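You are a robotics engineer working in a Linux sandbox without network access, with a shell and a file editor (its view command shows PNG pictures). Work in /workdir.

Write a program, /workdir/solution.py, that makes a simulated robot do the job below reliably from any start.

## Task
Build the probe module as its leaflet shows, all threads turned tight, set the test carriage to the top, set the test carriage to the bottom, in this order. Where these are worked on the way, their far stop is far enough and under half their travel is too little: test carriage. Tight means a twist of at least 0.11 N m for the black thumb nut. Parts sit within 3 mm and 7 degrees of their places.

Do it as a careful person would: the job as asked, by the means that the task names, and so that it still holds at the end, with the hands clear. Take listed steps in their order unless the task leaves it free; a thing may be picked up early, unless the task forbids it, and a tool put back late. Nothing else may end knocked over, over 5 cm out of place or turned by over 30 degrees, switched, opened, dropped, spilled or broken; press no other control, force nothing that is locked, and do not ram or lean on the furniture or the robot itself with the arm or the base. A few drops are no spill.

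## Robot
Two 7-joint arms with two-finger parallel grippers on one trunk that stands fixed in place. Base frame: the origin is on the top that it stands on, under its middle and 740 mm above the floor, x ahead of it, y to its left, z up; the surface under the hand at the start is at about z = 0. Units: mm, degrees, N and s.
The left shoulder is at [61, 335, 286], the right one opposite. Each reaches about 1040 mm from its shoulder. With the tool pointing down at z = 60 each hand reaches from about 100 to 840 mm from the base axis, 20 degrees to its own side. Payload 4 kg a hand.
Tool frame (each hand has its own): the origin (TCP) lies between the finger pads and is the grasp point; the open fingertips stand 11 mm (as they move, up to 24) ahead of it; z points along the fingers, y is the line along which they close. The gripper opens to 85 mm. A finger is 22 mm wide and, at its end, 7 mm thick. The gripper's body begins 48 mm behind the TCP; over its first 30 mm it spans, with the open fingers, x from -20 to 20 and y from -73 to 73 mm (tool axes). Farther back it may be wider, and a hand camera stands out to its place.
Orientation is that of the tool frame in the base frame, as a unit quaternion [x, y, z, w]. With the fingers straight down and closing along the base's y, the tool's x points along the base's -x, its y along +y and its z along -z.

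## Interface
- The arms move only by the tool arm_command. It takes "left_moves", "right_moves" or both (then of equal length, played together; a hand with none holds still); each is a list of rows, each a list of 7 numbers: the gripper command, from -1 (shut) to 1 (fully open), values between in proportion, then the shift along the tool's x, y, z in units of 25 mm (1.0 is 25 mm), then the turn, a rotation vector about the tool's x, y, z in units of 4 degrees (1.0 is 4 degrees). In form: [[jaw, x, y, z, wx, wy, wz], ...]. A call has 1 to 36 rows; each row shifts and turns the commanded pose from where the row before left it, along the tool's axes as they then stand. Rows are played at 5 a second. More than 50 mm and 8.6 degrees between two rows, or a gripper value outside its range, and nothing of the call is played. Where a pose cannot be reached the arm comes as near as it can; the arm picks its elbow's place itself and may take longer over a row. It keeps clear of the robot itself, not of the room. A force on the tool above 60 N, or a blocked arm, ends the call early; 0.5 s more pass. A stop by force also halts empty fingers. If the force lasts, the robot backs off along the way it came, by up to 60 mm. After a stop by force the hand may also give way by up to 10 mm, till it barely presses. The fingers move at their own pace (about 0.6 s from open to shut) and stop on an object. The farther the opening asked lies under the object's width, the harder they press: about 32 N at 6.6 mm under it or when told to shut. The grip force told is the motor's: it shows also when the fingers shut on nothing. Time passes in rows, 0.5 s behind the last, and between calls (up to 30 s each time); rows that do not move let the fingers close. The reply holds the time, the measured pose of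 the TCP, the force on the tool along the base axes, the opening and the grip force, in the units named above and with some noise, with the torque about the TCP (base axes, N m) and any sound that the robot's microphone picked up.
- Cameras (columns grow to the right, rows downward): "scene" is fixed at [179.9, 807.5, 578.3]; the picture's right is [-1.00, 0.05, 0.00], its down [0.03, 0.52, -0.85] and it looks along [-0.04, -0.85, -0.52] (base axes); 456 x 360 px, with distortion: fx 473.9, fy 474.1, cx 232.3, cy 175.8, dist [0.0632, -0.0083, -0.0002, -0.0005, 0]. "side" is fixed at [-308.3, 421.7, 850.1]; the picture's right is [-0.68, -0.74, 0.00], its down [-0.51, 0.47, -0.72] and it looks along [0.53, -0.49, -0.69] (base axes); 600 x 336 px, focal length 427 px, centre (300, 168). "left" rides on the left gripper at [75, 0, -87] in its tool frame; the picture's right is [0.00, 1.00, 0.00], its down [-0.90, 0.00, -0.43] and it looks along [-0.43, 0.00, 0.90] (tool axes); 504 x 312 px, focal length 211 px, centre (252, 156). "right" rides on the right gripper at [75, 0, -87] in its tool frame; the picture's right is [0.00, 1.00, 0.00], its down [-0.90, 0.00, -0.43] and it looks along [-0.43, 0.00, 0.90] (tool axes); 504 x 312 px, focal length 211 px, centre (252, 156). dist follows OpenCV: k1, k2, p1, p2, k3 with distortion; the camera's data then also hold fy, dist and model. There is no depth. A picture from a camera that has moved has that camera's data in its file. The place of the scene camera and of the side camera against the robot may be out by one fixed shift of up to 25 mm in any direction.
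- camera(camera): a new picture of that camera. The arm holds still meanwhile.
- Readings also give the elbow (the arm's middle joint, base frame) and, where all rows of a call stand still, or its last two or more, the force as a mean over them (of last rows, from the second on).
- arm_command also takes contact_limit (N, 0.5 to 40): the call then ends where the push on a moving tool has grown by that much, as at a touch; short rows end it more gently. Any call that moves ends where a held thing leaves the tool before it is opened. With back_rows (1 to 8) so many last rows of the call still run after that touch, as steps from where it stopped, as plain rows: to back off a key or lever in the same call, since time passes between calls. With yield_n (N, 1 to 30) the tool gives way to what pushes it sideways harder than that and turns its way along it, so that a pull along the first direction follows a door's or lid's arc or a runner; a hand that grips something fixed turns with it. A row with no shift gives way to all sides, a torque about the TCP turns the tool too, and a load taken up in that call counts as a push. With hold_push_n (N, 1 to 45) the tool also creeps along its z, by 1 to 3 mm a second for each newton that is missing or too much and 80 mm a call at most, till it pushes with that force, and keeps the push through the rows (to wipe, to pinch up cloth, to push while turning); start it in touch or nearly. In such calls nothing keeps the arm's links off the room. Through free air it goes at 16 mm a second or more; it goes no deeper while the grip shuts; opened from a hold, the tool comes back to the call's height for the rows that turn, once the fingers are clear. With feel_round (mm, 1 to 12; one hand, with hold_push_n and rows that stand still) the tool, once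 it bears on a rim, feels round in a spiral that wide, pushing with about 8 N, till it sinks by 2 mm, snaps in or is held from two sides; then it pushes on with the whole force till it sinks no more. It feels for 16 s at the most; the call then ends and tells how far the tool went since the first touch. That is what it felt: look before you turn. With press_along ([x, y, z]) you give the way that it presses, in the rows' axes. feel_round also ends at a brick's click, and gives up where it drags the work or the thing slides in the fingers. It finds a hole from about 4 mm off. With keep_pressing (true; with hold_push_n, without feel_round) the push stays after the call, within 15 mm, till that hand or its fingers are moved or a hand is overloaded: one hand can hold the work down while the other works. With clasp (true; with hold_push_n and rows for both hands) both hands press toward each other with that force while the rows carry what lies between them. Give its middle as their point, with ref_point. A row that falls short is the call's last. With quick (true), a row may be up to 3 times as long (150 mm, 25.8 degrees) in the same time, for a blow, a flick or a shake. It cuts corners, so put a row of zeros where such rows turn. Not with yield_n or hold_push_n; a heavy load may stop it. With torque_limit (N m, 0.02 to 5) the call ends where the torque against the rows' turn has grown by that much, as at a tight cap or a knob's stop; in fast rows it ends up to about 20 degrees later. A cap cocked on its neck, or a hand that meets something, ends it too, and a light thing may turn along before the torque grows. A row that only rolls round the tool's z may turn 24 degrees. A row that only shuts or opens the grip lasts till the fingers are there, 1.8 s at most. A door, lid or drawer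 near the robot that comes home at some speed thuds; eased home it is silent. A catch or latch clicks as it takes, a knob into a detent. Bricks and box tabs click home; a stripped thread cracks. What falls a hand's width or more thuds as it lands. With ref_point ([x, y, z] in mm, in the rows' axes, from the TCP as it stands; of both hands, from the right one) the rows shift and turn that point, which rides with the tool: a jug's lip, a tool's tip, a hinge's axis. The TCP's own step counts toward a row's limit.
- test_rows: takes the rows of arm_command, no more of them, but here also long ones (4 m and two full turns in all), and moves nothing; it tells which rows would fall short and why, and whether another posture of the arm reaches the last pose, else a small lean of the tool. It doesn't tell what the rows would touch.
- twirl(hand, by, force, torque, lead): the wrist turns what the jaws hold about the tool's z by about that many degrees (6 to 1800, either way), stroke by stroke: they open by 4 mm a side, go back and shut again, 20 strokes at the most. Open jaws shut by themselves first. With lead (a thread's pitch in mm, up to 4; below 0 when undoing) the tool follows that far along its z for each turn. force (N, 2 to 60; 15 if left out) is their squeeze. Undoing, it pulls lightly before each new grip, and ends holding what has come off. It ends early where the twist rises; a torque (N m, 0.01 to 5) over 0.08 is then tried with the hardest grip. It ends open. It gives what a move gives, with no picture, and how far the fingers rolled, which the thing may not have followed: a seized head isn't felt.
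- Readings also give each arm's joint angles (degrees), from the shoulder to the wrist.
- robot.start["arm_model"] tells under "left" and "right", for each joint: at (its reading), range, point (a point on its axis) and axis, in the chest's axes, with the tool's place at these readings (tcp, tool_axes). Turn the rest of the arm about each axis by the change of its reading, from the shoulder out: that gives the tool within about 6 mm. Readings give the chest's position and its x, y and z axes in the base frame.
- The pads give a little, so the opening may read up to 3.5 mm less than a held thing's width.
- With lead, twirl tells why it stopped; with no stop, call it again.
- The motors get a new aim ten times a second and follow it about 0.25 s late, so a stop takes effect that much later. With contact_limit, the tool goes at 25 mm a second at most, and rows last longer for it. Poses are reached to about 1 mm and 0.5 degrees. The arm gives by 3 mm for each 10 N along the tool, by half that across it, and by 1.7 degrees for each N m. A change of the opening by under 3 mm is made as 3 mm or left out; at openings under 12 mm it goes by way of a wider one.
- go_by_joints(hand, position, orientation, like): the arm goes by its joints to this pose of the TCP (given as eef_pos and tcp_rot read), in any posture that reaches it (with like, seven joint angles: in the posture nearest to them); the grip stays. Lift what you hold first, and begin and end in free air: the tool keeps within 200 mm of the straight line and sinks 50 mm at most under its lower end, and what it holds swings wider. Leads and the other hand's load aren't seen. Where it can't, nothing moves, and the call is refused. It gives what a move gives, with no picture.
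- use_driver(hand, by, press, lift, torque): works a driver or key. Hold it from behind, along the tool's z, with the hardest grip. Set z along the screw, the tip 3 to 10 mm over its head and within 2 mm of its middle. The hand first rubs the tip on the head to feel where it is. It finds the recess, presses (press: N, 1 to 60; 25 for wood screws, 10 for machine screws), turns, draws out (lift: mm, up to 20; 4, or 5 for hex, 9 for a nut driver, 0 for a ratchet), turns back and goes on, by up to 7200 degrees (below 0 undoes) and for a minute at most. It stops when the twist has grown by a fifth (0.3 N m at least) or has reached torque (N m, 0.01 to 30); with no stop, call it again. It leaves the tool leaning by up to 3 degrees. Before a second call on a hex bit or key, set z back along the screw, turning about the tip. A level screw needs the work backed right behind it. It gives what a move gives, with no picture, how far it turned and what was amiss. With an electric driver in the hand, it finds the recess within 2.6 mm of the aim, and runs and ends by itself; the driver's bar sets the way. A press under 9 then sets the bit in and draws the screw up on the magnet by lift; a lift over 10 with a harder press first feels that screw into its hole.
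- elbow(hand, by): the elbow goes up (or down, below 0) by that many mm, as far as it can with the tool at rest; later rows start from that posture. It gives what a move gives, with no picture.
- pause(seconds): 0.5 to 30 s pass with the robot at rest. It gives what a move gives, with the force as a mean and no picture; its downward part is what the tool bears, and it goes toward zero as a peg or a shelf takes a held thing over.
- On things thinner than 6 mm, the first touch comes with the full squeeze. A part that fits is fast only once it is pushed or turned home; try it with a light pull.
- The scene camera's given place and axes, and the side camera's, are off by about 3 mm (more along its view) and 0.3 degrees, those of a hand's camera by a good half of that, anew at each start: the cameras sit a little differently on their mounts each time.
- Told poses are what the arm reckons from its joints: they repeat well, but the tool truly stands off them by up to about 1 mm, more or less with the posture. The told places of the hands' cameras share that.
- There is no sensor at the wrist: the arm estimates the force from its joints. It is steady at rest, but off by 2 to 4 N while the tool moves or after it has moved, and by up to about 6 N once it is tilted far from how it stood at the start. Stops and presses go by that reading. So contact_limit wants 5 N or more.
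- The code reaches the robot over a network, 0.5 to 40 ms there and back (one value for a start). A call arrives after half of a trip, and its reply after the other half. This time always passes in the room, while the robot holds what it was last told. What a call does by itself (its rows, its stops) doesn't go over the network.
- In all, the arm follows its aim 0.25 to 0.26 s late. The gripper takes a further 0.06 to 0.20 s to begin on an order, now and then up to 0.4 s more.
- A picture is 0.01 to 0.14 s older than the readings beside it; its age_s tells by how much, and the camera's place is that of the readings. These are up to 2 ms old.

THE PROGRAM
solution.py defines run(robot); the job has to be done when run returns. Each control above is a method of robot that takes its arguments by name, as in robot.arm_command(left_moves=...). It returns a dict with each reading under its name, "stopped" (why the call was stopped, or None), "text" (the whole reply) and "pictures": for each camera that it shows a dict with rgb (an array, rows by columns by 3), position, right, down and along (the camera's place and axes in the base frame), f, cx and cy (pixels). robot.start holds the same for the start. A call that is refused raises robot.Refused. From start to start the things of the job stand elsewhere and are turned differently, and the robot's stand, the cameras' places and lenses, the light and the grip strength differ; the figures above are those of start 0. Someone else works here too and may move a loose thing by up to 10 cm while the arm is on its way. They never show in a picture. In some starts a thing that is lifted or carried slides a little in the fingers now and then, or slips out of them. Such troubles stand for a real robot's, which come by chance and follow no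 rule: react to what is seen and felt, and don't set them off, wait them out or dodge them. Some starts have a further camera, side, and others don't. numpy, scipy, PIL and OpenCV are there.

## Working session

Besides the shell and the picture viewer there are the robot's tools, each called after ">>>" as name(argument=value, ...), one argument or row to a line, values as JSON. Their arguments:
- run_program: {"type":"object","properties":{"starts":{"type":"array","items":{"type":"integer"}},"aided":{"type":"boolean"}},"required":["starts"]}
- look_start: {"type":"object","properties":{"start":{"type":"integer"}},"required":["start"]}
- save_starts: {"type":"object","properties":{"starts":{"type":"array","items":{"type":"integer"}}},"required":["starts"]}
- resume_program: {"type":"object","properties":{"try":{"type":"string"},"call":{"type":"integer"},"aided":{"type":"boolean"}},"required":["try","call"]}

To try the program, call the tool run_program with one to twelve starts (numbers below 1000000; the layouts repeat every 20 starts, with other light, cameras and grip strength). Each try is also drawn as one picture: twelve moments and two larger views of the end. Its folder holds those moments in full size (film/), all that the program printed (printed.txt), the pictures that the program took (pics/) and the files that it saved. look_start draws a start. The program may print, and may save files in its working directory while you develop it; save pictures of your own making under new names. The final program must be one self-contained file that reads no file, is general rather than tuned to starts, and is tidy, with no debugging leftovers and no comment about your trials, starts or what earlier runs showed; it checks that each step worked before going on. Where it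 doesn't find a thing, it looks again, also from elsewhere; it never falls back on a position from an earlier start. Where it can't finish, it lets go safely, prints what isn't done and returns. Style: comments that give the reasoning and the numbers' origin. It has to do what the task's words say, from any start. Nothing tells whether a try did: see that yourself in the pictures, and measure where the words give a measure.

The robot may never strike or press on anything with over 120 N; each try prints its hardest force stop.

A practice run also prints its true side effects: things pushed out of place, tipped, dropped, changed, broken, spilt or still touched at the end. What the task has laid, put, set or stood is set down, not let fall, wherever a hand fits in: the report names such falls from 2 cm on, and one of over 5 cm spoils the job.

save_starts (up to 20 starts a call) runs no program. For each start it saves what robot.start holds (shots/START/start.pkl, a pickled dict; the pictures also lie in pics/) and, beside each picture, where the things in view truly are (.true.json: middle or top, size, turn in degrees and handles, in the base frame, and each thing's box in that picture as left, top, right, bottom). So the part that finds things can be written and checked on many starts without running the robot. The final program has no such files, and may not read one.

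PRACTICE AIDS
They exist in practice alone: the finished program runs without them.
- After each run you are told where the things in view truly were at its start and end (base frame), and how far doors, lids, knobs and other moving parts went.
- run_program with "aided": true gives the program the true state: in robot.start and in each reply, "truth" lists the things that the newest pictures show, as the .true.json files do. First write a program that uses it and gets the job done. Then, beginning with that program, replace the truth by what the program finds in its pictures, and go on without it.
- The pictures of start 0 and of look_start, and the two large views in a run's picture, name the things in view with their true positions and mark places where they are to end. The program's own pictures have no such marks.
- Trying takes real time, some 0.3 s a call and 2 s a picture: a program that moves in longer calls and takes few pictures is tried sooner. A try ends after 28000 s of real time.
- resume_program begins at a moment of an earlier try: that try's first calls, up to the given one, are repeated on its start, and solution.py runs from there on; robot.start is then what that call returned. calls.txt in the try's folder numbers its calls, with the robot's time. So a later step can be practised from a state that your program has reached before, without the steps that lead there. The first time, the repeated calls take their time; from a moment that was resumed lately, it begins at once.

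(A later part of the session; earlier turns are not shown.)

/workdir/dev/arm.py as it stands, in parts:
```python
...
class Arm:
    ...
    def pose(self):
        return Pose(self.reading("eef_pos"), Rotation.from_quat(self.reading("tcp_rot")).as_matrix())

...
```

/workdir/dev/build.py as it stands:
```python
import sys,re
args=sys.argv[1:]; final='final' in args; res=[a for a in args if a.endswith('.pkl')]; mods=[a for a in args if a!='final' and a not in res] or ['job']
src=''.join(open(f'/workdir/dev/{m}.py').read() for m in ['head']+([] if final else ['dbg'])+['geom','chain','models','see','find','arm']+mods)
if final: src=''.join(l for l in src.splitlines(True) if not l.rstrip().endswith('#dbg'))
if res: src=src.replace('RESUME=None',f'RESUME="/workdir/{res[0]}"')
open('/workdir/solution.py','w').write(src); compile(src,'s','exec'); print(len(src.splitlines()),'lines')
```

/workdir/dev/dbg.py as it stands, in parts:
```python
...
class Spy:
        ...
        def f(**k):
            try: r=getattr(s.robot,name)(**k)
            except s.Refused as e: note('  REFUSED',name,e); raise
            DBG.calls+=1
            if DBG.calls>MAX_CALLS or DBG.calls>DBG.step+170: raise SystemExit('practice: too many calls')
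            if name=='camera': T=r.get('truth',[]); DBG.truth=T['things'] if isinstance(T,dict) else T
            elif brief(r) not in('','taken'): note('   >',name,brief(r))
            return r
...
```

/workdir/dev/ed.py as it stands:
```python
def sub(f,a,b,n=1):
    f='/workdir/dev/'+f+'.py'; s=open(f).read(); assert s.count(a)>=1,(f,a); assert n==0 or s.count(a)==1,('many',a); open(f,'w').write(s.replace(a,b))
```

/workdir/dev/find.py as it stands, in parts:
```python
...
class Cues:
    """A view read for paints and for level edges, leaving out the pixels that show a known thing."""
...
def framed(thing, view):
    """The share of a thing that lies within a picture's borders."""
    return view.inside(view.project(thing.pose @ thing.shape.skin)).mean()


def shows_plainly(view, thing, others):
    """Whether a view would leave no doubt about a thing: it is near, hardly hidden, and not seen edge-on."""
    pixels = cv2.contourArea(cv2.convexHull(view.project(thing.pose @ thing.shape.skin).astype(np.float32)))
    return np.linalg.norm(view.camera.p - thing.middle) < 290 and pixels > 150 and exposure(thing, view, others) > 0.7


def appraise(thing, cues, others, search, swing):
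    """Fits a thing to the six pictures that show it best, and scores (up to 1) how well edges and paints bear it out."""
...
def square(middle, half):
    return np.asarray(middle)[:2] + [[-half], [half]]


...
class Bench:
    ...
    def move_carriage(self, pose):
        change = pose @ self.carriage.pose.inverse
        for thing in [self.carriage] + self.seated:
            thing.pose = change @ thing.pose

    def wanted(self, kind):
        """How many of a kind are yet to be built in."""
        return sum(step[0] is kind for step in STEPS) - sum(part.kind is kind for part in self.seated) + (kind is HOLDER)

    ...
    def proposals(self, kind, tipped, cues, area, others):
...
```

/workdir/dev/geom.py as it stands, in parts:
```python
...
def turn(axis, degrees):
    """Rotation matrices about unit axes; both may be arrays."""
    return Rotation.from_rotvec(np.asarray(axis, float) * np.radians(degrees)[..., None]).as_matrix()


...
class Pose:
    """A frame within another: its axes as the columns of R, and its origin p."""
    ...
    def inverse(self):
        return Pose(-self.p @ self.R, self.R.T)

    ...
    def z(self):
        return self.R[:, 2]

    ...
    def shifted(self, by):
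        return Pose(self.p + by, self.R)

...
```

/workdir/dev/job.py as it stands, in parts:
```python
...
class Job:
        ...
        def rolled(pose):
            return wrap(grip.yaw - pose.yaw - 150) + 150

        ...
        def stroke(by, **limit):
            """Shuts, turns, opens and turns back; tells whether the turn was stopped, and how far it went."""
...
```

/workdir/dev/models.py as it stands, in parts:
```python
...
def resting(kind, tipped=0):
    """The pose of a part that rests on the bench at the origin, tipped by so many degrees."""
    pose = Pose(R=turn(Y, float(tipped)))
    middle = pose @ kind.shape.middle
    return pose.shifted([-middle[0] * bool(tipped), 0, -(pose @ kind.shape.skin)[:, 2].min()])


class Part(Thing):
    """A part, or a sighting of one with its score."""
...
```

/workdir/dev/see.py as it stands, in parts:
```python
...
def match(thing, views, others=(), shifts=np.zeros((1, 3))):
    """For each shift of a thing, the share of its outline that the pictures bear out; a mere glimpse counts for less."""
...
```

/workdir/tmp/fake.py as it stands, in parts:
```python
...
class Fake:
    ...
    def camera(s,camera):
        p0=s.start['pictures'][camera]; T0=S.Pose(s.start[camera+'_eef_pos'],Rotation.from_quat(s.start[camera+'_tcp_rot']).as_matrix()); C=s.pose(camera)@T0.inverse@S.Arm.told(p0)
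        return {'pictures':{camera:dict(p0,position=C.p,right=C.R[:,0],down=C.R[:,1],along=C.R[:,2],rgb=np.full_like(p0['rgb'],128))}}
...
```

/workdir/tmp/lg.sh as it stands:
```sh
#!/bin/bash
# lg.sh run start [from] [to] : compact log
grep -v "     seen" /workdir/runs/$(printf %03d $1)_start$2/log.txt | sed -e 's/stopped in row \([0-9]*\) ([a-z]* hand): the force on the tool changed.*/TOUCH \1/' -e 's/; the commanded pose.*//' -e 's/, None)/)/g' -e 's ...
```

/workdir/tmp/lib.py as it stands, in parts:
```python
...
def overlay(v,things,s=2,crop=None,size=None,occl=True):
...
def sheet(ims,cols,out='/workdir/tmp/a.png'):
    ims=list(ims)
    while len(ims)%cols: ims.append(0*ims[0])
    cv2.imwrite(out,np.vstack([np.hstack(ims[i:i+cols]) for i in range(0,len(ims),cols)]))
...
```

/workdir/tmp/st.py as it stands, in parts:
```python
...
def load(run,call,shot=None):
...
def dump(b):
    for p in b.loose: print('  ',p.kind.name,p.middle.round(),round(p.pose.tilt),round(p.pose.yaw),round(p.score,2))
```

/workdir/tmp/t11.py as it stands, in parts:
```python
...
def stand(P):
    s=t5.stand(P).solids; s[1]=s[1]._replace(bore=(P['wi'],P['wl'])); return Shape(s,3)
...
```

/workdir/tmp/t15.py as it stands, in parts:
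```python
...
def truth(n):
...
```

```bash
cd /workdir && W=200 tmp/lg.sh 28 33 | grep -v "in hand\|ease\| stand \|stroke [1-6]\|TOUCH\| grip \| press\| insert" | cut -c1-190 | head -150
```

```text
0#0] STEP 13
84#34] big [(0.5, [295, 6, -0], 0.3), (0.11, [571, 13, 0], -177.2), (0.03, [695, 255, -0], 89.1)]
84#34] big [(0.66, [461, -218, 0], -9.6), (0.4, [425, -430, 0], -9.5), (0.19, [590, 510, -0], -35.9)]
84#34] big [(0.19, [590, 510, -0], -35.9), (0.63, [455, 522, 0], 0.2), (0.17, [576, 642, 0], -35.5)]
84#34] big [(0.09, [605, 500, 0], -42.1), (0.23, [460, -218, 0], -9.5), (0.11, [455, 522, -0], 0.4)]
84#34] STEP 12
84#34] PLAN guide bush [228.5 158.8 10. ] 0 0 0.82 right yaw 0 lean 0 open 36 cost 4.9 tipped None [71. 36. -0. 85. 0. 59. 109.] [([230, 157, 10], 0, 105.0)]
119#38] PLAN guide bush [230.3 156.4 10. ] 0 0 0.88 right yaw 0 lean 0 open 36 cost 4.0 tipped None [71. 36. -0. 85. 0. 59. 109.] [([230, 157, 10], 0, 105.0)]
122#40] near 0.87 [0.06 0.09 0.61 0.1 0.22] [0.86] [230. 156.4 10. ] 0.0 -0.0 [([230, 157, 10], 0, 105.0)]
127#43] shut 21.2 43.1 [-0.5 -0.1 -0.2] [-0.5 -0.4 2.7]
131#47] PLACE guide bush yaw 0 cost 8.3 [51. 24. 0. 100. -0. 55. 129.]
144#55] nudge [0.4 0.4 10.4] [-3. -2.5 8.6]
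144#56] > arm_command the right tool went since the first touch: [-1.1, -0.4, -10] | stopped in row 3 (right hand): it sank and bears again, or is held from two sides
148#56] feel [-1. -0.1 0.5] [-0.7 0.8 1.8]
159#66] CHECK guide bush [0. 0. 0.] 0.94 0.94 else [-0.7 0. 6.5] 0.29 [0.1 0.7 0. ] right 30 [270.7 4.8 54.6] [([271, 5, 55], 0, 105.0)]
159#66] STEP 11
159#66] PLAN plunger [180.9 -28.4 28. ] 0 0 0.55 right yaw 45 lean 0 open 32 cost 3.1 tipped None [30. 18. -48. 118. 17. 51. 138.] [([181, -29, 28], 0, 95.0)]
163#69] PLAN plunger [181.7 -29.2 28. ] 0 0 0.67 right yaw 45 lean 0 open 32 cost 2.8 tipped None [29. 18. -48. 118. 17. 51. 138.] [([181, -29, 28], 0, 95.0)]
166#71] near 0.57 [0.09 0.12 0.25 0.14] [0.49] [181.9 -29.2 28. ] 0.0 0.0 [([181, -29, 28], 0, 95.0)]
171#74] shut 18.0 43.1 [0.1 -0. 0.1] [-1.3 -0.3 0.8]
174#78] PLACE plunger yaw 0 cost 4.9 [29. 26. -32. 97. 15. 61. 115.]
198#94] CHECK plunger [0.7 0. -1.5] 0.54 0.54 else [0. 0. 15.5] 0.25 [-0.5 -1.1 0.1] right -30 [270.8 4.8 58.1] [([271, 5, 59], 0, 50.0)]
198#94] STEP 10
198#94] PLAN spring [345.9 -18. 17. ] 0 0 0.34 none [([346, -20, 17], 0, -176.0)]
198#94] INSPECT [346. -18. 17.] right 90 40 6.8
215#99] PLAN spring [346.2 -17. 17. ] 0 0 0.55 none [([346, -20, 17], 0, -176.0)]
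215#99] CARRIAGE (65,) right 90 30 [84. -65.7 64.4] 24 3.6 [11. 20. 0. 125. -49. 41. -61.]
236#108] shut 15.9 [-0.3 0. -0.2] [-2.5 -0.7 1.5]
240#110] moved 64.6 False [-1.5 1.8 0.7] 15.9
240#111] truth [([365, 3, 127], None, None, 64.3)]
246#118] truth [([365, 3, 127], None, None, 64.4)]
246#118] INSPECT [346. -17. 17.] right 90 20 3.1
249#121] PLAN spring [346.1 -17.6 17. ] 0 0 0.67 left yaw 60 lean 45 open 26 cost 18.8 tipped 0 [78. 59. 0. 61. 28. 95. 35.] [([346, -20, 17], 0, -176.0)]
279#128] PLAN spring [351.1 -10.4 5.8] 91 60 0.41 left yaw 60 lean 44 open 26 cost 21.3 tipped 90 [78. 59. 0. 63. 28. 93. 35.] [([346, -20, 17], 0, -176.0)]
282#130] near 0.35 [0.05 0.11 0.07] [0.29] [351.4 -9.9 5.8] 90.9 60.1 [([346, -20, 17], 0, -176.0)]
287#133] shut 12.5 43.1 [-0.1 0.2 -0.3] [1.9 -0.9 0.4]
291#137] ASIDE [176. -180. 28.] -90 45 [27. 53. -63. 130. 140. 37. 76.]
301#143] ASIDE [176. -180. 28.] -90 45 [27. 53. -63. 130. 140. 37. 76.]
307#145] down [0.2 -0.2 -2.5] [1.8 2.2 0.4]
312#149] CARRIAGE (0,) left 90 20 [84. -63.3 65.5] 24 6.0 [59. 47. 0. 52. 10. 98. 31.]
329#160] shut 15.9 [-0.4 0.1 -0.1] [-1.6 1.2 0.5]
335#162] moved 0.0 False [-2.4 1.9 8.9] 15.9
335#163] truth [([365, 3, 63], None, None, -0.0)]
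342#171] truth [([365, 3, 63], None, None, 0.0)]
342#171] PLAN spring [175.6 -194.5 6.1] 90 -90 0.52 left yaw 90 lean 0 open 26 cost 2.3 tipped 90 [77. 39. -0. 81. 0. 60. 13.] [([175, -188, 17], 0, 34.0)]
347#175] PLAN spring [176.1 -186.7 17. ] 0 0 0.7 left yaw 90 lean 0 open 26 cost 1.9 tipped None [77. 38. -0. 82. 0. 60. 13.] [([175, -188, 17], 0, 34.0)]
350#177] near 0.68 [0.09 0.16 0.1 ] [0.67] [175.9 -186.8 17. ] 0.0 -0.0 [([175, -188, 17], 0, 34.0)]
355#180] shut 12.5 42.8 [0.1 0.1 -0.1] [-0.6 -0.4 1.4]
358#184] PLACE spring yaw 1 cost 3.6 [50. 23. 0. 102. -0. 54. 129.]
386#201] CHECK spring [-0.7 0. -1. ] 0.62 0.62 else [0. 0. 8.5] 0.14 [0. -0.2 0.4] left 30 [270.2 6.5 91.1] [([270, 5, 92], 0, -55.0)]
386#201] STEP 9
386#201] PLAN sensor board [241.5 71. 20. ] 0 20 0.55 none [([241, 72, 20], 0, -71.0)]
386#201] INSPECT [242. 71. 20.] left 60 0 1.3
391#205] PLAN sensor board [242.3 73.5 20. ] 0 24 0.45 left yaw 24 lean 0 open 43 cost 13.4 tipped None [54. 13. 0. 122. -0. 45. 103.] [([241, 72, 20], 0, -71.0)]
399#209] PLAN sensor board [239.5 72.6 20. ] 0 19 0.5 none [([241, 72, 20], 0, -71.0)]
399#209] HOLDER [240. 73. -0.] [0. 30. 0.] left 5.9
407#215] near 0.72 [0.14 0.02 0.04] [0.75] [198.6 59. 12. ] 0.0 19.1 [([199, 58, 12], 0, -71.0)]
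413#218] shut 36.0 42.4 [0.2 -0.3 -0.3] [1. -0.5 1.7]
420#223] INSPECT [239. 103. 20.] left 60 0 0.6
423#227] PLAN sensor board [241. 102.4 20. ] 0 21 0.43 left yaw 21 lean 0 open 50 cost 5.5 tipped None [52. 10. 0. 126. -0. 43. 108.] [([240, 101, 20], 0, -71.0)]
430#231] PLAN sensor board [239.5 102.1 20. ] 0 17 0.55 left yaw 17 lean 0 open 50 cost 4.4 tipped None [52. 10. 0. 126. -0. 43. 111.] [([240, 101, 20], 0, -71.0)]
433#233] near 0.54 [0.03 -0.02 0.02] [0.63] [239.7 102.1 20. ] 0.0 18.1 [([240, 101, 20], 0, -71.0)]
438#236] shut 36.0 42.4 [-0.1 0.3 -0.3] [0.4 1.2 0.7]
442#240] PLACE sensor board yaw 0 cost 0.6 [50. 22. 0. 102. -0. 55. 130.]
455#249] nudge [0.2 -0.3 9.3] [-0.3 0.4 6.5]
455#250] > arm_command the left tool went since the first touch: [2.1, 0.3, -8.9] | stopped in row 3 (left hand): it sank and bears again, or is held from two sides
461#250] feel [2.3 -0.1 0.6] [-1.3 1.2 2.1]
473#261] CHECK sensor board [0. 0. 0.] 0.66 0.61 else [-0.7 0. 3. ] 0.43 [0.1 0.4 0.2] left 0 [291.3 6.5 74.5] [([292, 5, 75], 0, -89.0)]
473#261] STEP 8
473#261] PLAN motor [276.3 -72.3 21. ] 0 30 0.56 left yaw 120 lean 0 open 41 cost 3.7 tipped None [62. 29. 0. 98. -0. 53. -1.] [([276, -74, 21], 0, -151.0)]
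482#265] PLAN motor [276.9 -72.2 21. ] 0 30 0.75 left yaw 120 lean 0 open 41 cost 1.6 tipped None [62. 29. 0. 97. -0. 53. -1.] [([276, -74, 21], 0, -151.0)]
484#267] near 0.75 [0.08 0.15 0.08] [0.75] [276.6 -72.5 21. ] 0.0 29.8 [([276, -74, 21], 0, -151.0)]
490#270] shut 28.1 43.0 [-0.3 0.1 -0.3] [0.6 0.9 2. ]
493#274] PLACE motor yaw 0 cost 3.4 [58. 19. 0. 109. -0. 52. 122.]
523#293] CHECK motor [-0.7 0. 1.5] 0.67 0.65 else [0.7 0. 7. ] 0.34 [0.1 -0.2 -0.1] left 30 [315.3 6.8 75.6] [([316, 5, 76], 0, 90.0)]
523#293] STEP 7
523#293] PLAN encoder wheel [294.3 55.1 5.7] 0 0 0.76 left yaw 90 lean 15 open 35 cost 10.6 tipped None [34. 13. 0. 130. -25. 31. 77.] [([295, 53, 6], 0, -125.0)]
530#298] PLAN encoder wheel [295.7 53.8 5.7] 0 0 0.78 left yaw 90 lean 15 open 35 cost 10.0 tipped None [34. 13. 0. 130. -25. 31. 77.] [([295, 53, 6], 0, -125.0)]
533#300] near 0.77 [0.11 0.19] [0.76] [295.6 53.8 5.7] 0.0 0.0 [([295, 53, 6], 0, -125.0)]
538#303] shut 20.9 42.7 [0.1 0.1 -0.4] [0.8 0.9 1.3]
541#307] PLACE encoder wheel yaw -180 cost 4.8 [102. 19. 41. 118. 2. 40. -64.]
561#317] nudge [0.1 -0.3 1.9] [-0.5 1.4 5.3]
579#330] touch [0.2 -0.3 0.7] [-0.3 0.7 6.4]
579#331] > arm_command heard: snap
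589#339] CHECK encoder wheel [0. 0. 0.] 0.79 0.73 else [0. 0. 3.] 0.3 [-1.2 -0.6 0. ] left -60 [317.1 7.1 93.1] [([316, 5, 94], 0, -35.0)]
589#339] STEP 6
589#339] PLAN spacer tube [304.7 -146. 29. ] 0 0 0.71 left yaw -90 lean 0 open 29 cost 5.3 tipped None [63. 37. 0. 79. -0. 65. -153.] [([303, -147, 29], 0, 6.0)]
598#344] PLAN spacer tube [303.6 -144.1 29. ] 0 0 0.72 left yaw -90 lean 0 open 29 cost 4.4 tipped None [63. 36. 0. 79. -0. 64. -153.] [([303, -147, 29], 0, 6.0)]
602#346] near 0.67 [0.07] [0.66] [303.9 -144.2 29. ] 0.0 -0.0 [([303, -147, 29], 0, 6.0)]
607#349] shut 14.8 42.9 [-0.3 -0.2 0.1] [-0.1 0.3 0.3]
611#353] PLACE spacer tube yaw 0 cost 9.1 [58. 17. 0. 107. -0. 56. 122.]
648#371] CHECK spacer tube [0. 0. 0.] 0.82 0.81 else [0.7 0. 3. ] 0.24 [0.1 0. 0.2] left 30 [343.3 6.7 83.3] [([344, 5, 84], 0, 97.0)]
648#371] STEP 5
648#371] PLAN spacer tube [112.9 -253.2 29. ] 0 0 0.62 left yaw -75 lean 15 open 29 cost 5.2 tipped None [70. 33. -26. 93. 26. 45. 148.] [([111, -254, 29], 0, 27.0)]
654#375] PLAN spacer tube [112.3 -249.9 29. ] 0 0 0.46 left yaw -75 lean 15 open 29 cost 4.0 tipped None [70. 33. -27. 93. 26. 45. 147.] [([111, -254, 29], 0, 27.0)]
656#377] near 0.51 [0.07] [0.59] [112.3 -250.3 29. ] 0.0 0.0 [([111, -254, 29], 0, 27.0)]
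661#380] shut 14.5 42.9 [0.1 -0.2 0. ] [1.1 0.2 2.5]
665#384] PLACE spacer tube yaw 0 cost 0.9 [60. 16. 0. 110. 18. 48. 108.]
688#401] CHECK spacer tube [0. 0. -0.5] 0.84 0.84 else [0.7 0. 3. ] 0.11 [-0.3 -0.1 0.3] left 30 [245.8 6.5 83.1] [([246, 5, 84], 0, 102.0)]
688#401] STEP 4
688#401] PLAN cover [330.2 -246.4 30.3] 0 110 0.65 left yaw 110 lean 0 open 70 cost 2.6 tipped None [65. 51. -0. 50. 0. 79. 6.] [([329, -250, 30], 0, 19.0)]
696#405] PLAN cover [330.3 -249.3 30.3] 0 110 0.94 left yaw 110 lean 0 open 70 cost 1.6 tipped None [65. 52. -0. 49. 0. 79. 5.] [([329, -250, 30], 0, 19.0)]
698#407] near 0.89 [0.] [0.93] [330.4 -249.3 30.3] 0.0 109.7 [([329, -250, 30], 0, 19.0)]
703#410] shut 56.0 43.1 [0.3 0.1 0. ] [-0.6 0.6 1.9]
707#414] PLACE cover yaw 0 cost 3.1 [50. 21. 0. 100. -0. 58. 130.]
737#433] CHECK cover [-0.7 0. 0.5] 0.82 0.48 else [0. 0. 8.5] 0.31 [0.9 0.6 0. ] left 30 [294.4 6.6 84.1] [([295, 6, 86], 0, -90.0)]
737#433] STEP 3
737#433] PLAN thumb nut [351.5 -93.2 7. ] 0 0 0.87 left yaw 30 lean 0 open 33 cost 1.3 tipped None [55. 36. -0. 86. -0. 58. 95.] [([352, -96, 7], 0, 146.0)]
741#437] PLAN thumb nut [351.2 -95.3 7. ] 0 0 0.82 left yaw 30 lean 0 open 33 cost 0.4 tipped None [55. 36. -0. 86. -0. 58. 95.] [([352, -96, 7], 0, 146.0)]
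743#439] near 0.77 [] [0.72] [351.2 -95.2 7. ] 0.0 -0.0 [([352, -96, 7], 0, 146.0)]
748#442] shut 20.0 42.5 [-0.2 -0.1 0. ] [0.5 -1.1 1.4]
752#446] PLACE thumb nut yaw 0 cost 0.7 [58. 19. 0. 110. -0. 50. 122.]
763#455] nudge [-0.7 -0.4 5. ] [-3.6 1.2 3. ]
763#456] > arm_command the left tool went since the first touch: [-0.5, 0.1, -0.1] | stopped in row 3 (left hand): it sank and bears again, or is held from two sides
770#456] feel [-2. -0.3 1.4] [-1.1 -0.2 2.6]
777#463] TIGHTEN left 105 -75 17.2 [9. 52. -87. 109. 55. 76. -38.]
870#492] stroke 0.8 [-1.1 -0.5 0.7] 180 19.1 [-6.4 0.6 3.9] [0.14 -0.06 -0.25]
878#494] stroke 0.3 [-1.1 -0.3 0.7] 180 19.1 [-5. 1.8 2.8] [-0.22 0.41 -0.15]
882#496] > arm_command stopped in row 6 (left hand): the torque grew by the amount asked
884#496] stroke 0.16 [-0.8 -0.2 -1.4] 52 19.1 [1.4 0.7 -0.3] [0.07 0.35 -0.3 ]
886#498] nut [([344, 5, 123], 0, 66.0)]
886#499] > arm_command stopped in row 4 (left hand): the torque grew by the amount asked
887#499] stroke 0.13 [-1. -0.6 0.3] 2 20.0 [-0.6 -1. 2. ] [0.3 -0.08 -0.26]
889#501] nut [([344, 5, 123], 0, 68.0)]
889#502] > arm_command stopped in row 3 (left hand): the torque grew by the amount asked
890#502] stroke 0.1 [-1.2 -0.3 0.5] 1 20.0 [-1.4 -0.8 0.3] [0.23 -0.11 -0.34]
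891#504] nut [([344, 5, 123], 0, 68.0)]
894#505] stroke -0.15 [0.2 0.1 -1.8] 89 19.1 [0.8 0.8 0.9] [-0.04 0.3 0.16]
896#507] nut [([344, 5, 123], 0, 62.0)]
903#513] CHECK thumb nut [0. 0. 0.] 0.83 0.83 else [0.7 0. 3. ] 0.26 [-0.5 0.4 0.2] left 120 [345.2 6.9 121.8] [([344, 5, 123], 0, 62.0)]
903#513] STEP 2
903#513] PLAN thumb nut [228.3 -63.9 7. ] 0 0 0.63 left yaw -75 lean 0 open 33 cost 5.7 tipped None [87. 28. 29. 105. -17. 51. -155.] [([228, -67, 7], 0, -67.0)]
914#517] PLAN thumb nut [228.3 -64. 7. ] 0 0 0.83 left yaw -75 lean 0 open 33 cost 2.0 tipped None [87. 28. 29. 105. -17. 51. -155.] [([228, -67, 7], 0, -67.0)]
917#519] near 0.77 [] [0.72] [228.6 -64.2 7. ] 0.0 -0.0 [([228, -67, 7], 0, -67.0)]
922#522] shut 19.7 43.0 [-0.1 -0.2 -0.6] [-0.1 -0.1 2.2]
925#526] PLACE thumb nut yaw -135 cost 3.0 [50. 24. 0. 103. -0. 53. -95.]
943#540] TIGHTEN left -120 60 11.3 [50. 24. 0. 104. -0. 52. -110.]
1022#569] stroke 0.8 [-0.5 -1.4 -0.4] 180 19.1 [-1.1 -1.3 2.6] [-0.1 -0.16 -0.31]
1029#571] stroke 0.3 [-0.6 -1.2 -0.3] 180 19.1 [-0.5 -1.9 1.9] [0.06 -0.35 -0.13]
1032#573] > arm_command stopped in row 4 (left hand): the torque grew by the amount asked
1034#573] stroke 0.27 [0.3 -0.7 -0.1] 7 19.1 [0. 0.9 3.7] [-0.01 -0.18 -0.08]
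1035#575] nut [([246, 5, 123], 0, -141.0)]
1035#576] > arm_command stopped in row 5 (left hand): the torque grew by the amount asked
1037#576] stroke 0.16 [-0.3 -0.9 -0.3] 40 19.1 [-0.7 -2.3 1.6] [0.11 0.33 -0.33]
1039#578] nut [([246, 5, 123], 0, -175.0)]
1039#579] > arm_command stopped in row 4 (left hand): the torque grew by the amount asked
1041#579] stroke 0.11 [1.3 0.1 -0.2] 16 19.7 [-0.3 -0.8 1.9] [0.38 -0.1 -0.35]
1042#581] nut [([246, 5, 123], 0, -178.0)]
1044#582] stroke -0.13 [-1.8 0.4 -2. ] 89 20.0 [-3.2 -0.7 0.7] [-0.11 0.14 0. ]
1047#584] nut [([246, 5, 123], 0, 179.0)]
```

```bash
cd /workdir && ls runs/028_start33/pics | head -8; ls runs/028_start33/pics | wc -l; ls runs/028_start33 | head -30; cat tmp/t15.py | head -20; cat tmp/t42.py; cat tmp/t26.py; W=200 tmp/lg.sh 28 33 | tail -12; grep "#12[18]\]" runs/028_start33/log.txt | cut -c1-150
```

```text
000_left.json
000_left.png
000_right.json
000_right.png
000_scene.json
000_scene.png
000_side.json
000_side.png
266
calls.txt
check.pkl
film
film.png
hand.pkl
log.txt
pics
printed.txt
solution.py
state_0.pkl
state_201.pkl
state_261.pkl
state_293.pkl
state_339.pkl
state_34.pkl
state_371.pkl
state_401.pkl
state_433.pkl
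state_513.pkl
state_590.pkl
state_66.pkl
state_94.pkl
import json,glob,numpy as np,pickle
def truth(n):
    T={}
    for m in (n%20,n%20+20):
      for f in glob.glob(f'/workdir/shots/{m}/pics/*.true.json'):
        for t in json.load(open(f))['things']: T[t['name']+str(t['centre'])]=t
    out=[]
    for t in T.values():
        if not any(o['name']==t['name'] and np.linalg.norm(np.subtract(o['centre'],t['centre']))<8 for o in out): out.append(t)
    if n%20==8: out.append(dict(name='probe module leaflet',centre=[615,-240,133],yaw=-96))
    return out
if __name__=='__main__':
  print([t for t in truth(1) if 'plunger' in t['name']]); print([t for t in truth(5) if 'tube' in t['name']]); print([t for t in truth(17) if 'plunger' in t['name']])
  for n in range(20):
    T=truth(n); c=[t for t in T if t['name']=='test carriage'][0]['centre']; S=np.array([c[0]-69.7,c[1]+2,0])
    s=pickle.load(open(f'/workdir/shots/{n}/start.pkl','rb'))
    print(n,S[:2].round(),'L',np.round(s['left_eef_pos']),'R',np.round(s['right_eef_pos']),' near:',[(t['name'].split()[-1],(np.array(t['centre'])-S).round().astype(int).tolist()) for t in T if t['name']!='test carriage' and -100<t['centre'][0]-S[0]<200 and abs(t['centre'][1]-S[1])<90])
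  print(sorted(set(t['name'] for n in range(20) for t in truth(n))))
from plans import *
def upto(b,k):
    for kind,x in S.STEPS[:k]:
        part=b.best(kind); b.sightings.remove(part); part.pose=b.stand@S.Pose([x,0,kind.seat]); b.seated.append(part)
if __name__=='__main__':
  for n in (3,13):
    F,job,b=setup(n); upto(b,3); B=b.best(S.BOARD); print(show(*job.plan_pick(B,S.SLOT_X)))
    S.note=print; S.Bench.confirm=lambda *a:True; F.width=lambda a:36
    t=time.time(); job.clear_holder(B); print(time.time()-t, job.holder_shift); print(show(*job.plan_pick(B,S.SLOT_X)))
    job.slide_holder([-job.holder_shift]); S.note=lambda *a:None
  F,job,b=setup(5); upto(b,7); T=[p for p in b.sightings if p.kind is S.TUBE]; print([p.middle for p in T])
  T=S.Part(S.TUBE,b.stand@S.Pose([68.9,-52,0]),.9); b.sightings=[p for p in b.sightings if p.kind is not S.TUBE]+[T]
  t=time.time(); plan,tp=job.plan_pick(T,S.STUD_X); print(show(plan,tp),time.time()-t, S.clearance(S.gripper(plan.opening),S.along(plan.route),b.things(T)),(plan.route[-1].inverse@T.pose).p)
  b.move_carriage(b.stand.shifted(65*S.UP)); t=time.time(); plan,tp=job.plan_pick(T,S.STUD_X); print(show(plan,tp),time.time()-t)
from lib import *
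import resource
cv2.setNumThreads(1)
for n in map(int,sys.argv[1:]):
    W=world(n); V=survey(n); T=truth(n); t0=time.time()
    B=Bench(W['fixed'][2:3]+W['fixed'][5:]); B.find_stand(V); t1=time.time(); B.update(V,REACHED); pickle.dump([(p.kind.name,p.pose.p,p.pose.R,p.score) for p in B.sightings],open(f'sight{n}.pkl','wb'))
    L=B.loose; out=[]; cnt={}
    for p in L:
        if p.kind is STRANGER: continue
        cnt[p.kind.name]=cnt.get(p.kind.name,0)+1
        d=[np.linalg.norm((p.middle-x['centre'])[:2]) for x in T]; i=int(np.argmin(d)); ok=(NAMES.get(T[i]['name']) is p.kind or p.kind is HOLDER) and d[i]<5
        spare=cnt[p.kind.name]>B.wanted(p.kind)
        if not ok or spare or p.pose.tilt>3 or p.score<.36 or (p.kind is BOARD and abs(wrap(p.pose.yaw-W['holder'].yaw))>5): out.append(f"{'' if ok else 'FALSE '}{'spare ' if spare else ''}{p.kind.name} {p.middle.round().astype(int).tolist()} t{p.pose.tilt:.0f} {p.score:.2f}")
    miss=[k.name for k in NAMES.values() if cnt.get(k.name,0)<B.wanted(k)]
    print(n,(B.stand.p-W['S'].p).round(1),len(B.fixed),'strangers',sum(p.kind is STRANGER for p in L),'MISS',miss,out,round(t1-t0),round(time.time()-t1),'s',resource.getrusage(0).ru_maxrss//1000,flush=True)
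1054#590] CARRIAGE (150, 0) left 90 20 [84. -63.3 65.5] 24 4.8 [59. 50. 0. 59. 10. 89. 29.]
1063#597] stand [0.2 -1.2 0.7] [295.5 6.2 0. ] 0.49 0.62
1067#600] shut 15.9 [-0.5 -0.1 -0.6] [-1.4 0. 1.9]
1077#603] moved 149.8 False [0. -4.9 -11.2] 15.9
1077#604] truth [([365, 3, 213], None, None, 150.0)]
1088#607] moved 0.0 False [-4.3 2.1 6.9] 15.9
1088#608] truth [([365, 3, 63], None, None, -0.0)]
1091#611] ease [0. 0. 0.] [-3. 1.1 4.4] [-0.5 -0.2 0.7]
1095#616] stand [0. 0.1 -0.4] [295.6 6.3 -0.4] 0.58 0.63
1095#616] truth [([365, 3, 63], None, None, -0.0)]
1095#616] back off [[379., -95., 168.]]
1104#620] END 0
[ 249.9   64 #121]      seen holder [198.6  59.6  12. ] 0 19 0.7 False
[ 249.9   65 #121]      seen holder [198.6  59.6  12. ] 0 19 0.7 False
[ 249.9   65 #121]      seen spring [346.1 -17.6  17. ] 0 0 0.67 True
[ 249.9   65 #121]      seen spring [346.5  -6.5   6.2] 90 -93 0.31 False
[ 249.9   65 #121]      seen spring [346.1 -17.6  17. ] 0 0 0.67 True
[ 249.9   65 #121]      seen spring [346.1 -13.4   6.4] 89 89 0.31 True
[ 249.9   66 #121]      seen motor [275.2 -72.3  21. ] 0 30 0.72 True
[ 249.9   66 #121]      seen motor [275.2 -72.3  21. ] 0 30 0.72 True
[ 249.9   66 #121]      seen encoder wheel [294.9  55.1   5.7] 0 0 0.76 False
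[ 249.9   66 #121]      seen encoder wheel [294.9  55.1   5.7] 0 0 0.76 False
[ 249.9   66 #121]      seen spacer tube [250.6 -86.2  29. ] 0 0 0.32 True
[ 249.9   66 #121]      seen thumb nut [351.3 -95.1   7. ] 0 0 0.76 True
[ 249.9   66 #121]      seen thumb nut [228.2 -65.5   7. ] 0 0 0.68 True
[ 249.9   66 #121]      seen thumb nut [351.2 -95.1   7. ] 0 0 0.77 True
[ 249.9   66 #121]      seen thumb nut [228.2 -65.5   7. ] 0 0 0.68 True
[ 249.9   66 #121]      seen thumb nut [287.5 -85.3   7. ] 0 0 0.3 True
[ 249.9   71 #121] PLAN spring [346.1 -17.6  17. ] 0 0 0.67 left yaw 60 lean 45 open 26 cost 18.8 tipped 0 [78. 59.  0. 61. 28. 95. 35.] [([346.0, -20
[ 279.8   72 #128]      seen holder [199.1  58.1  12. ] 0 20 0.63 True
[ 279.8   72 #128]      seen spring [345.  -21.1  17. ] 0 0 0.4 True
[ 279.8   72 #128]      seen spring [345.  -21.1  17. ] 0 0 0.4 True
[ 279.8   72 #128]      seen spring [351.1 -10.4   5.8] 91 60 0.41 True
[ 279.8   72 #128]      seen sensor board [241.5  71.   20. ] 0 20 0.55 False
[ 279.8   72 #128]      seen sensor board [241.5  71.   20. ] 0 20 0.55 False
[ 279.8   72 #128]      seen motor [276.3 -72.3  21. ] 0 30 0.56 True
[ 279.8   72 #128]      seen motor [276.3 -72.3  21. ] 0 30 0.56 True
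[ 279.8   73 #128]      seen encoder wheel [295.6  54.6   5.7] 0 0 0.74 True
[ 279.8   73 #128]      seen encoder wheel [295.5  54.6   5.7] 0 0 0.74 True
[ 279.8   73 #128]      seen thumb nut [228.8 -66.3   7. ] 0 0 0.58 True
[ 279.8   73 #128]      seen thumb nut [351.3 -95.8   7. ] 0 0 0.4 True
[ 279.8   73 #128]      seen thumb nut [351.3 -95.8   7. ] 0 0 0.4 True
[ 279.8   73 #128]      seen thumb nut [228.8 -66.4   7. ] 0 0 0.58 True
[ 279.8   73 #128]      seen thumb nut [470.6  97.2   9.8] 90 50 0.26 False
[ 279.8   73 #128]      seen thumb nut [229.4 -70.6   9.9] 89 97 0.3 True
[ 279.8   73 #128] PLAN spring [351.1 -10.4   5.8] 91 60 0.41 left yaw 60 lean 44 open 26 cost 21.3 tipped 90 [78. 59.  0. 63. 28. 93. 35.] [([346.0, 
```

```bash
cd /workdir/tmp && export OMP_NUM_THREADS=1 OPENBLAS_NUM_THREADS=1 && cat plans.py | head -40 && cat > t60.py <<'E'
from st import *
import lib
F,job,b,view=load('028_start33',94)
b.move_carriage(b.carriage.pose.shifted(64.5*S.UP))
ims=[]
for c in (121,128,130):
    v=view(c,26); t=S.Part(S.SPRING,S.Pose([346,-19,0])); l=S.Part(S.SPRING,S.Pose([351.1,-10.4,0],S.turn(S.UP,60.))@S.resting(S.SPRING,90))
    ims+=[lib.overlay(v,[],crop=t,size=300),lib.overlay(v,[t]+b.steady,crop=t,size=300),lib.overlay(v,[l]+b.steady,crop=t,size=300)]
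F,job,b,view=load('028_start25',218); dump(b)
for c in (222,246,270):
    if c==270: b.move_carriage(b.carriage.pose.shifted(64.5*S.UP))
    v=view(c,60); t=S.Part(S.TUBE,S.Pose([364,3,0])); l=S.Part(S.TUBE,S.Pose([358.6,-34.2,0] if c==222 else [344.9,-23.6,0]))
    ims+=[lib.overlay(v,[],crop=t,size=300),lib.overlay(v,[t]+b.steady,crop=t,size=300),lib.overlay(v,[l]+b.steady,crop=t,size=300)]
lib.sheet([ims[i] for i in (0,1,2,9,10,11,3,4,5,12,13,14,6,7,8,15,16,17)],6)
E
python t60.py
```

```text
# plans for every part of every layout, with the module built as far as it is at that step
import sys,time
args=sys.argv[1:]; sys.argv=sys.argv[:1]
from fake import *
from t15 import truth
np.set_printoptions(precision=1,suppress=True,linewidth=170)
S.note=lambda *a:None
NAMES={'brass guide bush':S.BUSH,'red probe plunger':S.PLUNGER,'blue coil spring':S.SPRING,'green sensor board':S.BOARD,'small square motor':S.MOTOR,'spacer tube':S.TUBE,'white module cover':S.COVER,'yellow encoder wheel':S.WHEEL,'black thumb nut':S.NUT}
def setup(n):
    F=Fake(n); job=S.Job(F); b=job.bench; T=truth(n); get=lambda k:[t for t in T if t['name']==k]
    c=get('test carriage')[0]['centre']; b.stand=S.Pose([round((c[0]-69.7)/5)*5,c[1]+2,0]); l=get('probe module leaflet')[0]
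    b.carriage=S.Thing(S.CARRIAGE,b.stand)
    b.fixed+=[S.Thing(S.COLUMN,b.stand),S.Thing(S.WALL,b.stand),S.Thing(S.LEAFLET,S.Pose([*l['centre'][:2],0],S.turn(S.UP,l['yaw']+90.))@S.Pose([-96.5,0,0]))]
    for k,K in NAMES.items():
        for t in get(k):
            p=S.Part(K,S.Pose([*t['centre'][:2],max(0,t['foot_top_z'][0]) if t.get('tilt',0)<5 and 'foot_top_z' in t else 0],S.turn(S.UP,t['yaw']+(90. if K in(S.COVER,S.BOARD) else 0.))),.8); p.t=t
            if t.get('tilt',0)>20: p.pose=S.Pose([*t['centre'][:2],0],S.turn(S.UP,0.))@S.resting(K,K.rests[0]); print('lying',n,t)
            b.sightings.append(p)
    B=[p for p in b.sightings if p.kind is S.BOARD][0]
    h=[t for t in T if 'holder' in t['name'] or 'rack' in t['name'] or 'tray' in t['name']]
    H=B.pose
    if h and ((H@np.array([-44.,0,0]))[:2]-h[0]['centre'][:2])@((H@np.array([-44.,0,0]))[:2]-h[0]['centre'][:2])>900: H=B.pose=H.turned(180.)
    b.sightings.append(S.Part(S.HOLDER,H,.8))
    for a in job.arms:
        p,R=a.chain.forward(S.PARKED)[:2]; F.put(a.name,S.Pose(p[0],R[0]),S.PARKED.copy()); a.aim=S.Pose(p[0],R[0])
    job.link.readings=F.r
    return F,job,b
def show(plan,tipped): return f'{plan.arm.name} yaw {plan.route[-1].yaw:.0f} lean {180-plan.route[-1].tilt:.0f} open {plan.opening} cost {plan.cost:.1f} tipped {tipped}' if plan else 'NONE'
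if __name__=='__main__':
  for n in map(int,args):
    F,job,b=setup(n)
    for kind,x in S.STEPS:
        part=b.best(kind)
        if not part: print(n,kind.name,'missing'); continue
        t=time.process_time(); plan,tipped=job.plan_pick(part,x); t=time.process_time()-t
        msg=show(plan,tipped)
        if not plan or tipped is not None or plan.cost>14 or t>6:
            if not plan:
                b.move_carriage(b.carriage.pose.shifted(65*S.UP)); t2=time.process_time(); msg+=' | raised: '+show(*job.plan_pick(part,x))+' %.0fs'%(time.process_time()-t2); b.move_carriage(b.stand)
            print(n,kind.name,(b.stand.inverse@part.middle).round(),msg,'%.0fs'%t,flush=True)
   thumb nut [ 415. -164.    7.] 0 0 0.73
   thumb nut [ 294. -299.    7.] 0 0 0.69
   cover [ 268. -171.   30.] 0 12 0.66
   spacer tube [364.   3.  29.] 0 0 0.55
   holder [141. 126.  12.] 0 12 0.49
   spacer tube [373. -64.  29.] 0 0 0.42
   encoder wheel [254.  65.  10.] 90 48 0.35
   other thing [355. 350.  14.] 0 0 0.17
   other thing [355. 410.  14.] 0 0 0.17
   other thing [350. 468.  14.] 0 0 0.17
   other thing [355. 440.  14.] 0 0 0.17
   other thing [322. 468.  14.] 0 0 0.17
   other thing [238. 465.  14.] 0 0 0.17
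   other thing [303. 290.  14.] 0 0 0.17
```

View /workdir/tmp/a.png

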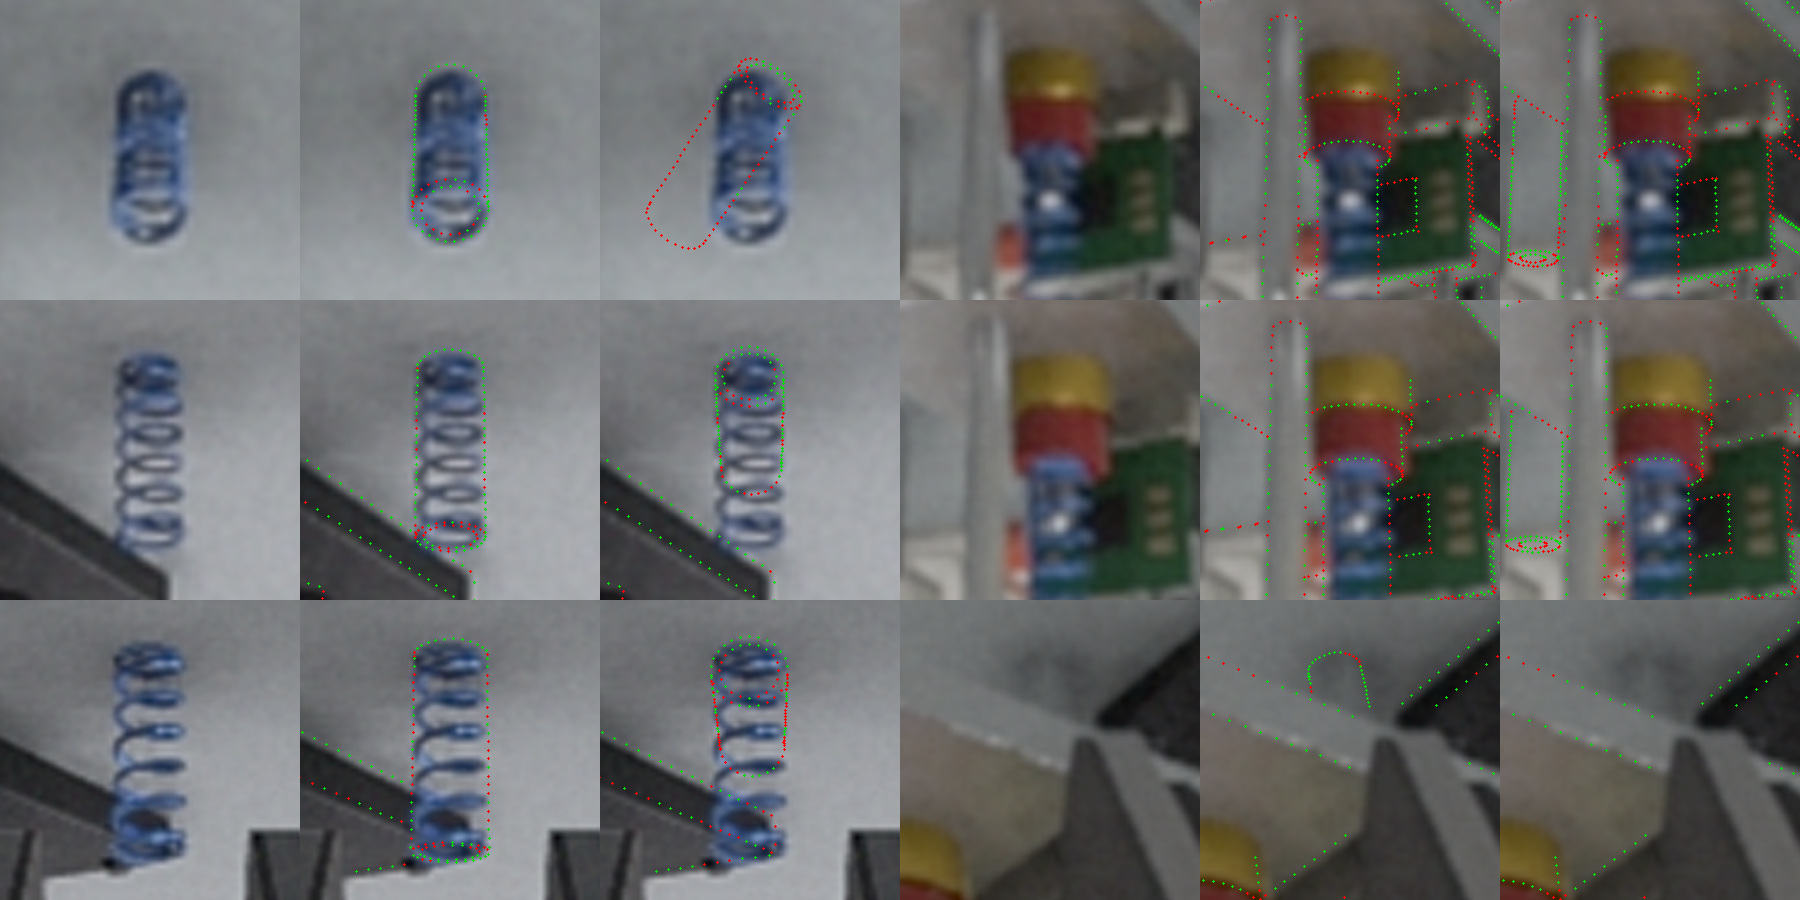

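```bash
cd /workdir/tmp && export OMP_NUM_THREADS=1 OPENBLAS_NUM_THREADS=1 && cat fake.py | head -30 && cat > ds.py <<'E'
# recorded single-view updates: (run, call, bench, view, truths)
from st import *
import ast
def cases(runs):
    for run in runs:
        d=f'/workdir/runs/{run}'; L=open(d+'/log.txt').read().splitlines(); n=int(run.split('start')[1])
        states=sorted(int(f.split('_')[-1][:-4]) for f in glob.glob(d+'/state_*.pkl'))
        T=[(NAMES[t['name']],np.array(t['centre'],float)) for t in truth(n) if t['name'] in NAMES]
        raised=0; done=set(); cur=None; opening=60; target=None
        for i,l in enumerate(L):
            m=re.match(r'\[.*?#(\d+)\] (.*)',l)
            if not m: continue
            c,rest=int(m[1]),m[2]
            if rest.startswith('  moved'): raised=float(rest.split()[1])
            if rest.startswith('INSPECT'): opening=60
            if rest.startswith('PLAN'):
                k=[K for K in NAMES.values() if rest[5:].startswith(K.name)][0]; t=re.search(r'\[\(\[([-\d., ]+)\]',rest)
                if t: T.append((k,np.array([float(x) for x in t[1].split(',')])))
                o=re.search(r'open (\d+)',rest); opening=int(o[1]) if o else 60
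            if rest.startswith('     seen') and c not in done and c>34:
                done.add(c); s=max(x for x in states if x<c)
                if cur!=s: cur=s; F,job,b,view=load(run,s); base=b.carriage.pose
                b.move_carriage(S.Pose([*base.p[:2],raised if raised>5 else base.p[2]],base.R))
                try: yield run,c,b,view(c,opening),T
                except KeyError: pass
RUNS=['025_start0','025_start12','026_start21','026_start23','027_start23','027_start41','028_start25','028_start33']
E
cat > t61.py <<'E'
from ds import *
cv2.setNumThreads(1)
out=[]
for run,c,b,v,T in cases(RUNS[int(args[0])::2]):
    others=b.steady+[p for p in b.loose if p.kind in (S.HOLDER,S.COVER) and p.score>S.LIKELY]; cues=[S.Cues(v,others)]
    mid=v.camera.p+v.camera.z*(-v.camera.p[2]/min(v.camera.z[2],-.5)); area=S.square(mid,200)
    for kind in (S.BUSH,S.PLUNGER,S.SPRING,S.MOTOR,S.WHEEL,S.TUBE,S.NUT):
        if not b.wanted(kind): continue
        for tipped in (0,*kind.rests):
            for part in b.proposals(kind,tipped,cues,area,others):
                sc=S.appraise(part,cues,others,5,12 if part.lying or kind.period else 0)
                if sc<.17: continue
                d=min([np.linalg.norm((part.middle-p)[:2]) for k,p in T if k is kind]+[99]); dany=min(np.linalg.norm((part.middle-p)[:2]) for k,p in T)
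                out.append(dict(run=run,call=c,kind=kind.name,tipped=tipped,pose=(part.pose.p,part.pose.R),score=sc,d=d,dany=dany,plain=S.shows_plainly(v,part,others),y=(b.stand.inverse@part.middle)[1],framed=S.framed(part,v)))
pickle.dump(out,open(f'props{args[0]}.pkl','wb')); print(len(out))
E
time (python t61.py 0 & python t61.py 1; wait)
```

```text
# kinematic stand-in for the robot: checks planning code without the simulator
import pickle,numpy as np,sys,time,copy
from scipy.spatial.transform import Rotation
sys.path.insert(0,'/workdir'); import solution as S
VERB=len(sys.argv)>1
class Fake:
    class Refused(Exception): pass
    def __init__(s,n):
        s.start=pickle.load(open(f'/workdir/shots/{n}/start.pkl','rb')); s.r=dict(s.start); s.width=None
        s.ch={a:S.Chain(s.start['arm_model'][a],np.array(s.start['chest position'])) for a in('left','right')}
    def pose(s,a): return S.Pose(s.r[a+'_eef_pos'],Rotation.from_quat(s.r[a+'_tcp_rot']).as_matrix())
    def put(s,a,P,q):
        s.r=dict(s.r); s.r[a+'_eef_pos']=P.p; s.r[a+'_tcp_rot']=Rotation.from_matrix(P.R).as_quat(); s.r[a+'_joint angles']=q
        rg=s.ch[a].range
        if ((q<rg[:,0])|(q>rg[:,1])).any(): print('  !!! joint limit',a,q.round())
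    def arm_command(s,left_moves=None,right_moves=None,**k):
        for a,rows in(('left',left_moves),('right',right_moves)):
            if rows is None: continue
            assert 1<=len(rows)<=36
            P=s.pose(a); q=np.array(s.r[a+'_joint angles'],float)
            for r in rows:
                r=np.array(r); assert np.linalg.norm(r[1:4])<=2 and -1<=r[0]<=1 and (np.linalg.norm(r[4:])<=2.15 or (abs(r[6])<=6 and not r[1:6].round(6).any())),r
                P=P@S.Pose(r[1:4]*25,S.turn(r[4:],4.)); q=s.ch[a].settle(q,P.p,P.R)[0][0]
            s.put(a,P,q); s.r[a+'_gripper_width']=max((r[0]+1)*42.5,(s.width or (lambda a:15))(a) if r[0]==-1 else 0); s.r['time']+=len(rows)*.2+.5
        return s.r
    def go_by_joints(s,hand,position,orientation,like):
        if VERB: print("   joints",hand,np.round(s.r[hand+"_joint angles"]),"->",np.round(like),np.round(position))
        dq=np.abs(np.array(like)-s.r[hand+'_joint angles']).max()
        s.put(hand,S.Pose(position,Rotation.from_quat(orientation).as_matrix()),np.array(like)); s.r['time']+=dq/20+1; return s.r
    def pause(s,seconds): return s.r
661
Still running in the background as job /tmp/bash_jobs.1000/2018a17742a9 (pid 7333)./workdir/solution.py:237: RuntimeWarning: overflow encountered in square
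  square = od ** 2 - dd * ((o[r, :2] ** 2).sum(-1) - half[r, 0] ** 2)
/workdir/solution.py:237: RuntimeWarning: invalid value encountered in subtract
  square = od ** 2 - dd * ((o[r, :2] ** 2).sum(-1) - half[r, 0] ** 2)
/workdir/solution.py:510: RuntimeWarning: overflow encountered in square
  passing = (middles ** 2).sum(1)[:, None] - along ** 2
/workdir/solution.py:106: RuntimeWarning: overflow encountered in matmul
  return Pose(-self.p @ self.R, self.R.T)
/workdir/solution.py:235: RuntimeWarning: overflow encountered in square
  dd = (d[:, r, :2] ** 2).sum(-1)
/workdir/solution.py:236: RuntimeWarning: overflow encountered in multiply
  od = (d[:, r, :2] * o[r, :2]).sum(-1)
/workdir/solution.py:229: RuntimeWarning: invalid value encountered in subtract
  d = np.einsum("ni,mij->nmj", points - eye, self.axes, optimize=True) + 1e-9
/workdir/solution.py:101: RuntimeWarning: overflow encountered in matmul
  return Pose(self.R @ other.p + self.p, self.R @ other.R)
/workdir/solution.py:102: RuntimeWarning: invalid value encountered in matmul
  return np.asarray(other, float) @ self.R.T + self.p
/workdir/solution.py:101: RuntimeWarning: invalid value encountered in matmul
  return Pose(self.R @ other.p + self.p, self.R @ other.R)
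/workdir/solution.py:101: RuntimeWarning: invalid value encountered in add
  return Pose(self.R @ other.p + self.p, self.R @ other.R)
```

```bash
kill -- -$(cat /tmp/bash_jobs.1000/2018a17742a9/pid); cd /workdir/dev && cat > /tmp/e.py <<'E'
from ed import sub
sub('find','''        change = pose @ self.carriage.pose.inverse
        for thing in [self.carriage] + self.seated:
            thing.pose = change @ thing.pose
''','''        change, self.carriage.pose = pose @ self.carriage.pose.inverse, pose
        for part in self.seated:
            part.pose = change @ part.pose
''')
sub('job','''        stroke(90)
''','''        stroke(rolled(end))
''')
E
PYTHONPATH=. python /tmp/e.py && cd .. && python dev/build.py && cd tmp && ls props*; export OMP_NUM_THREADS=1 OPENBLAS_NUM_THREADS=1; time (timeout 560 python t61.py 0 & timeout 560 python t61.py 1; wait)
```

```text
2062 lines
props1.pkl
661
2731
real	8m5.071s
user	9m19.922s
sys	0m2.776s
```

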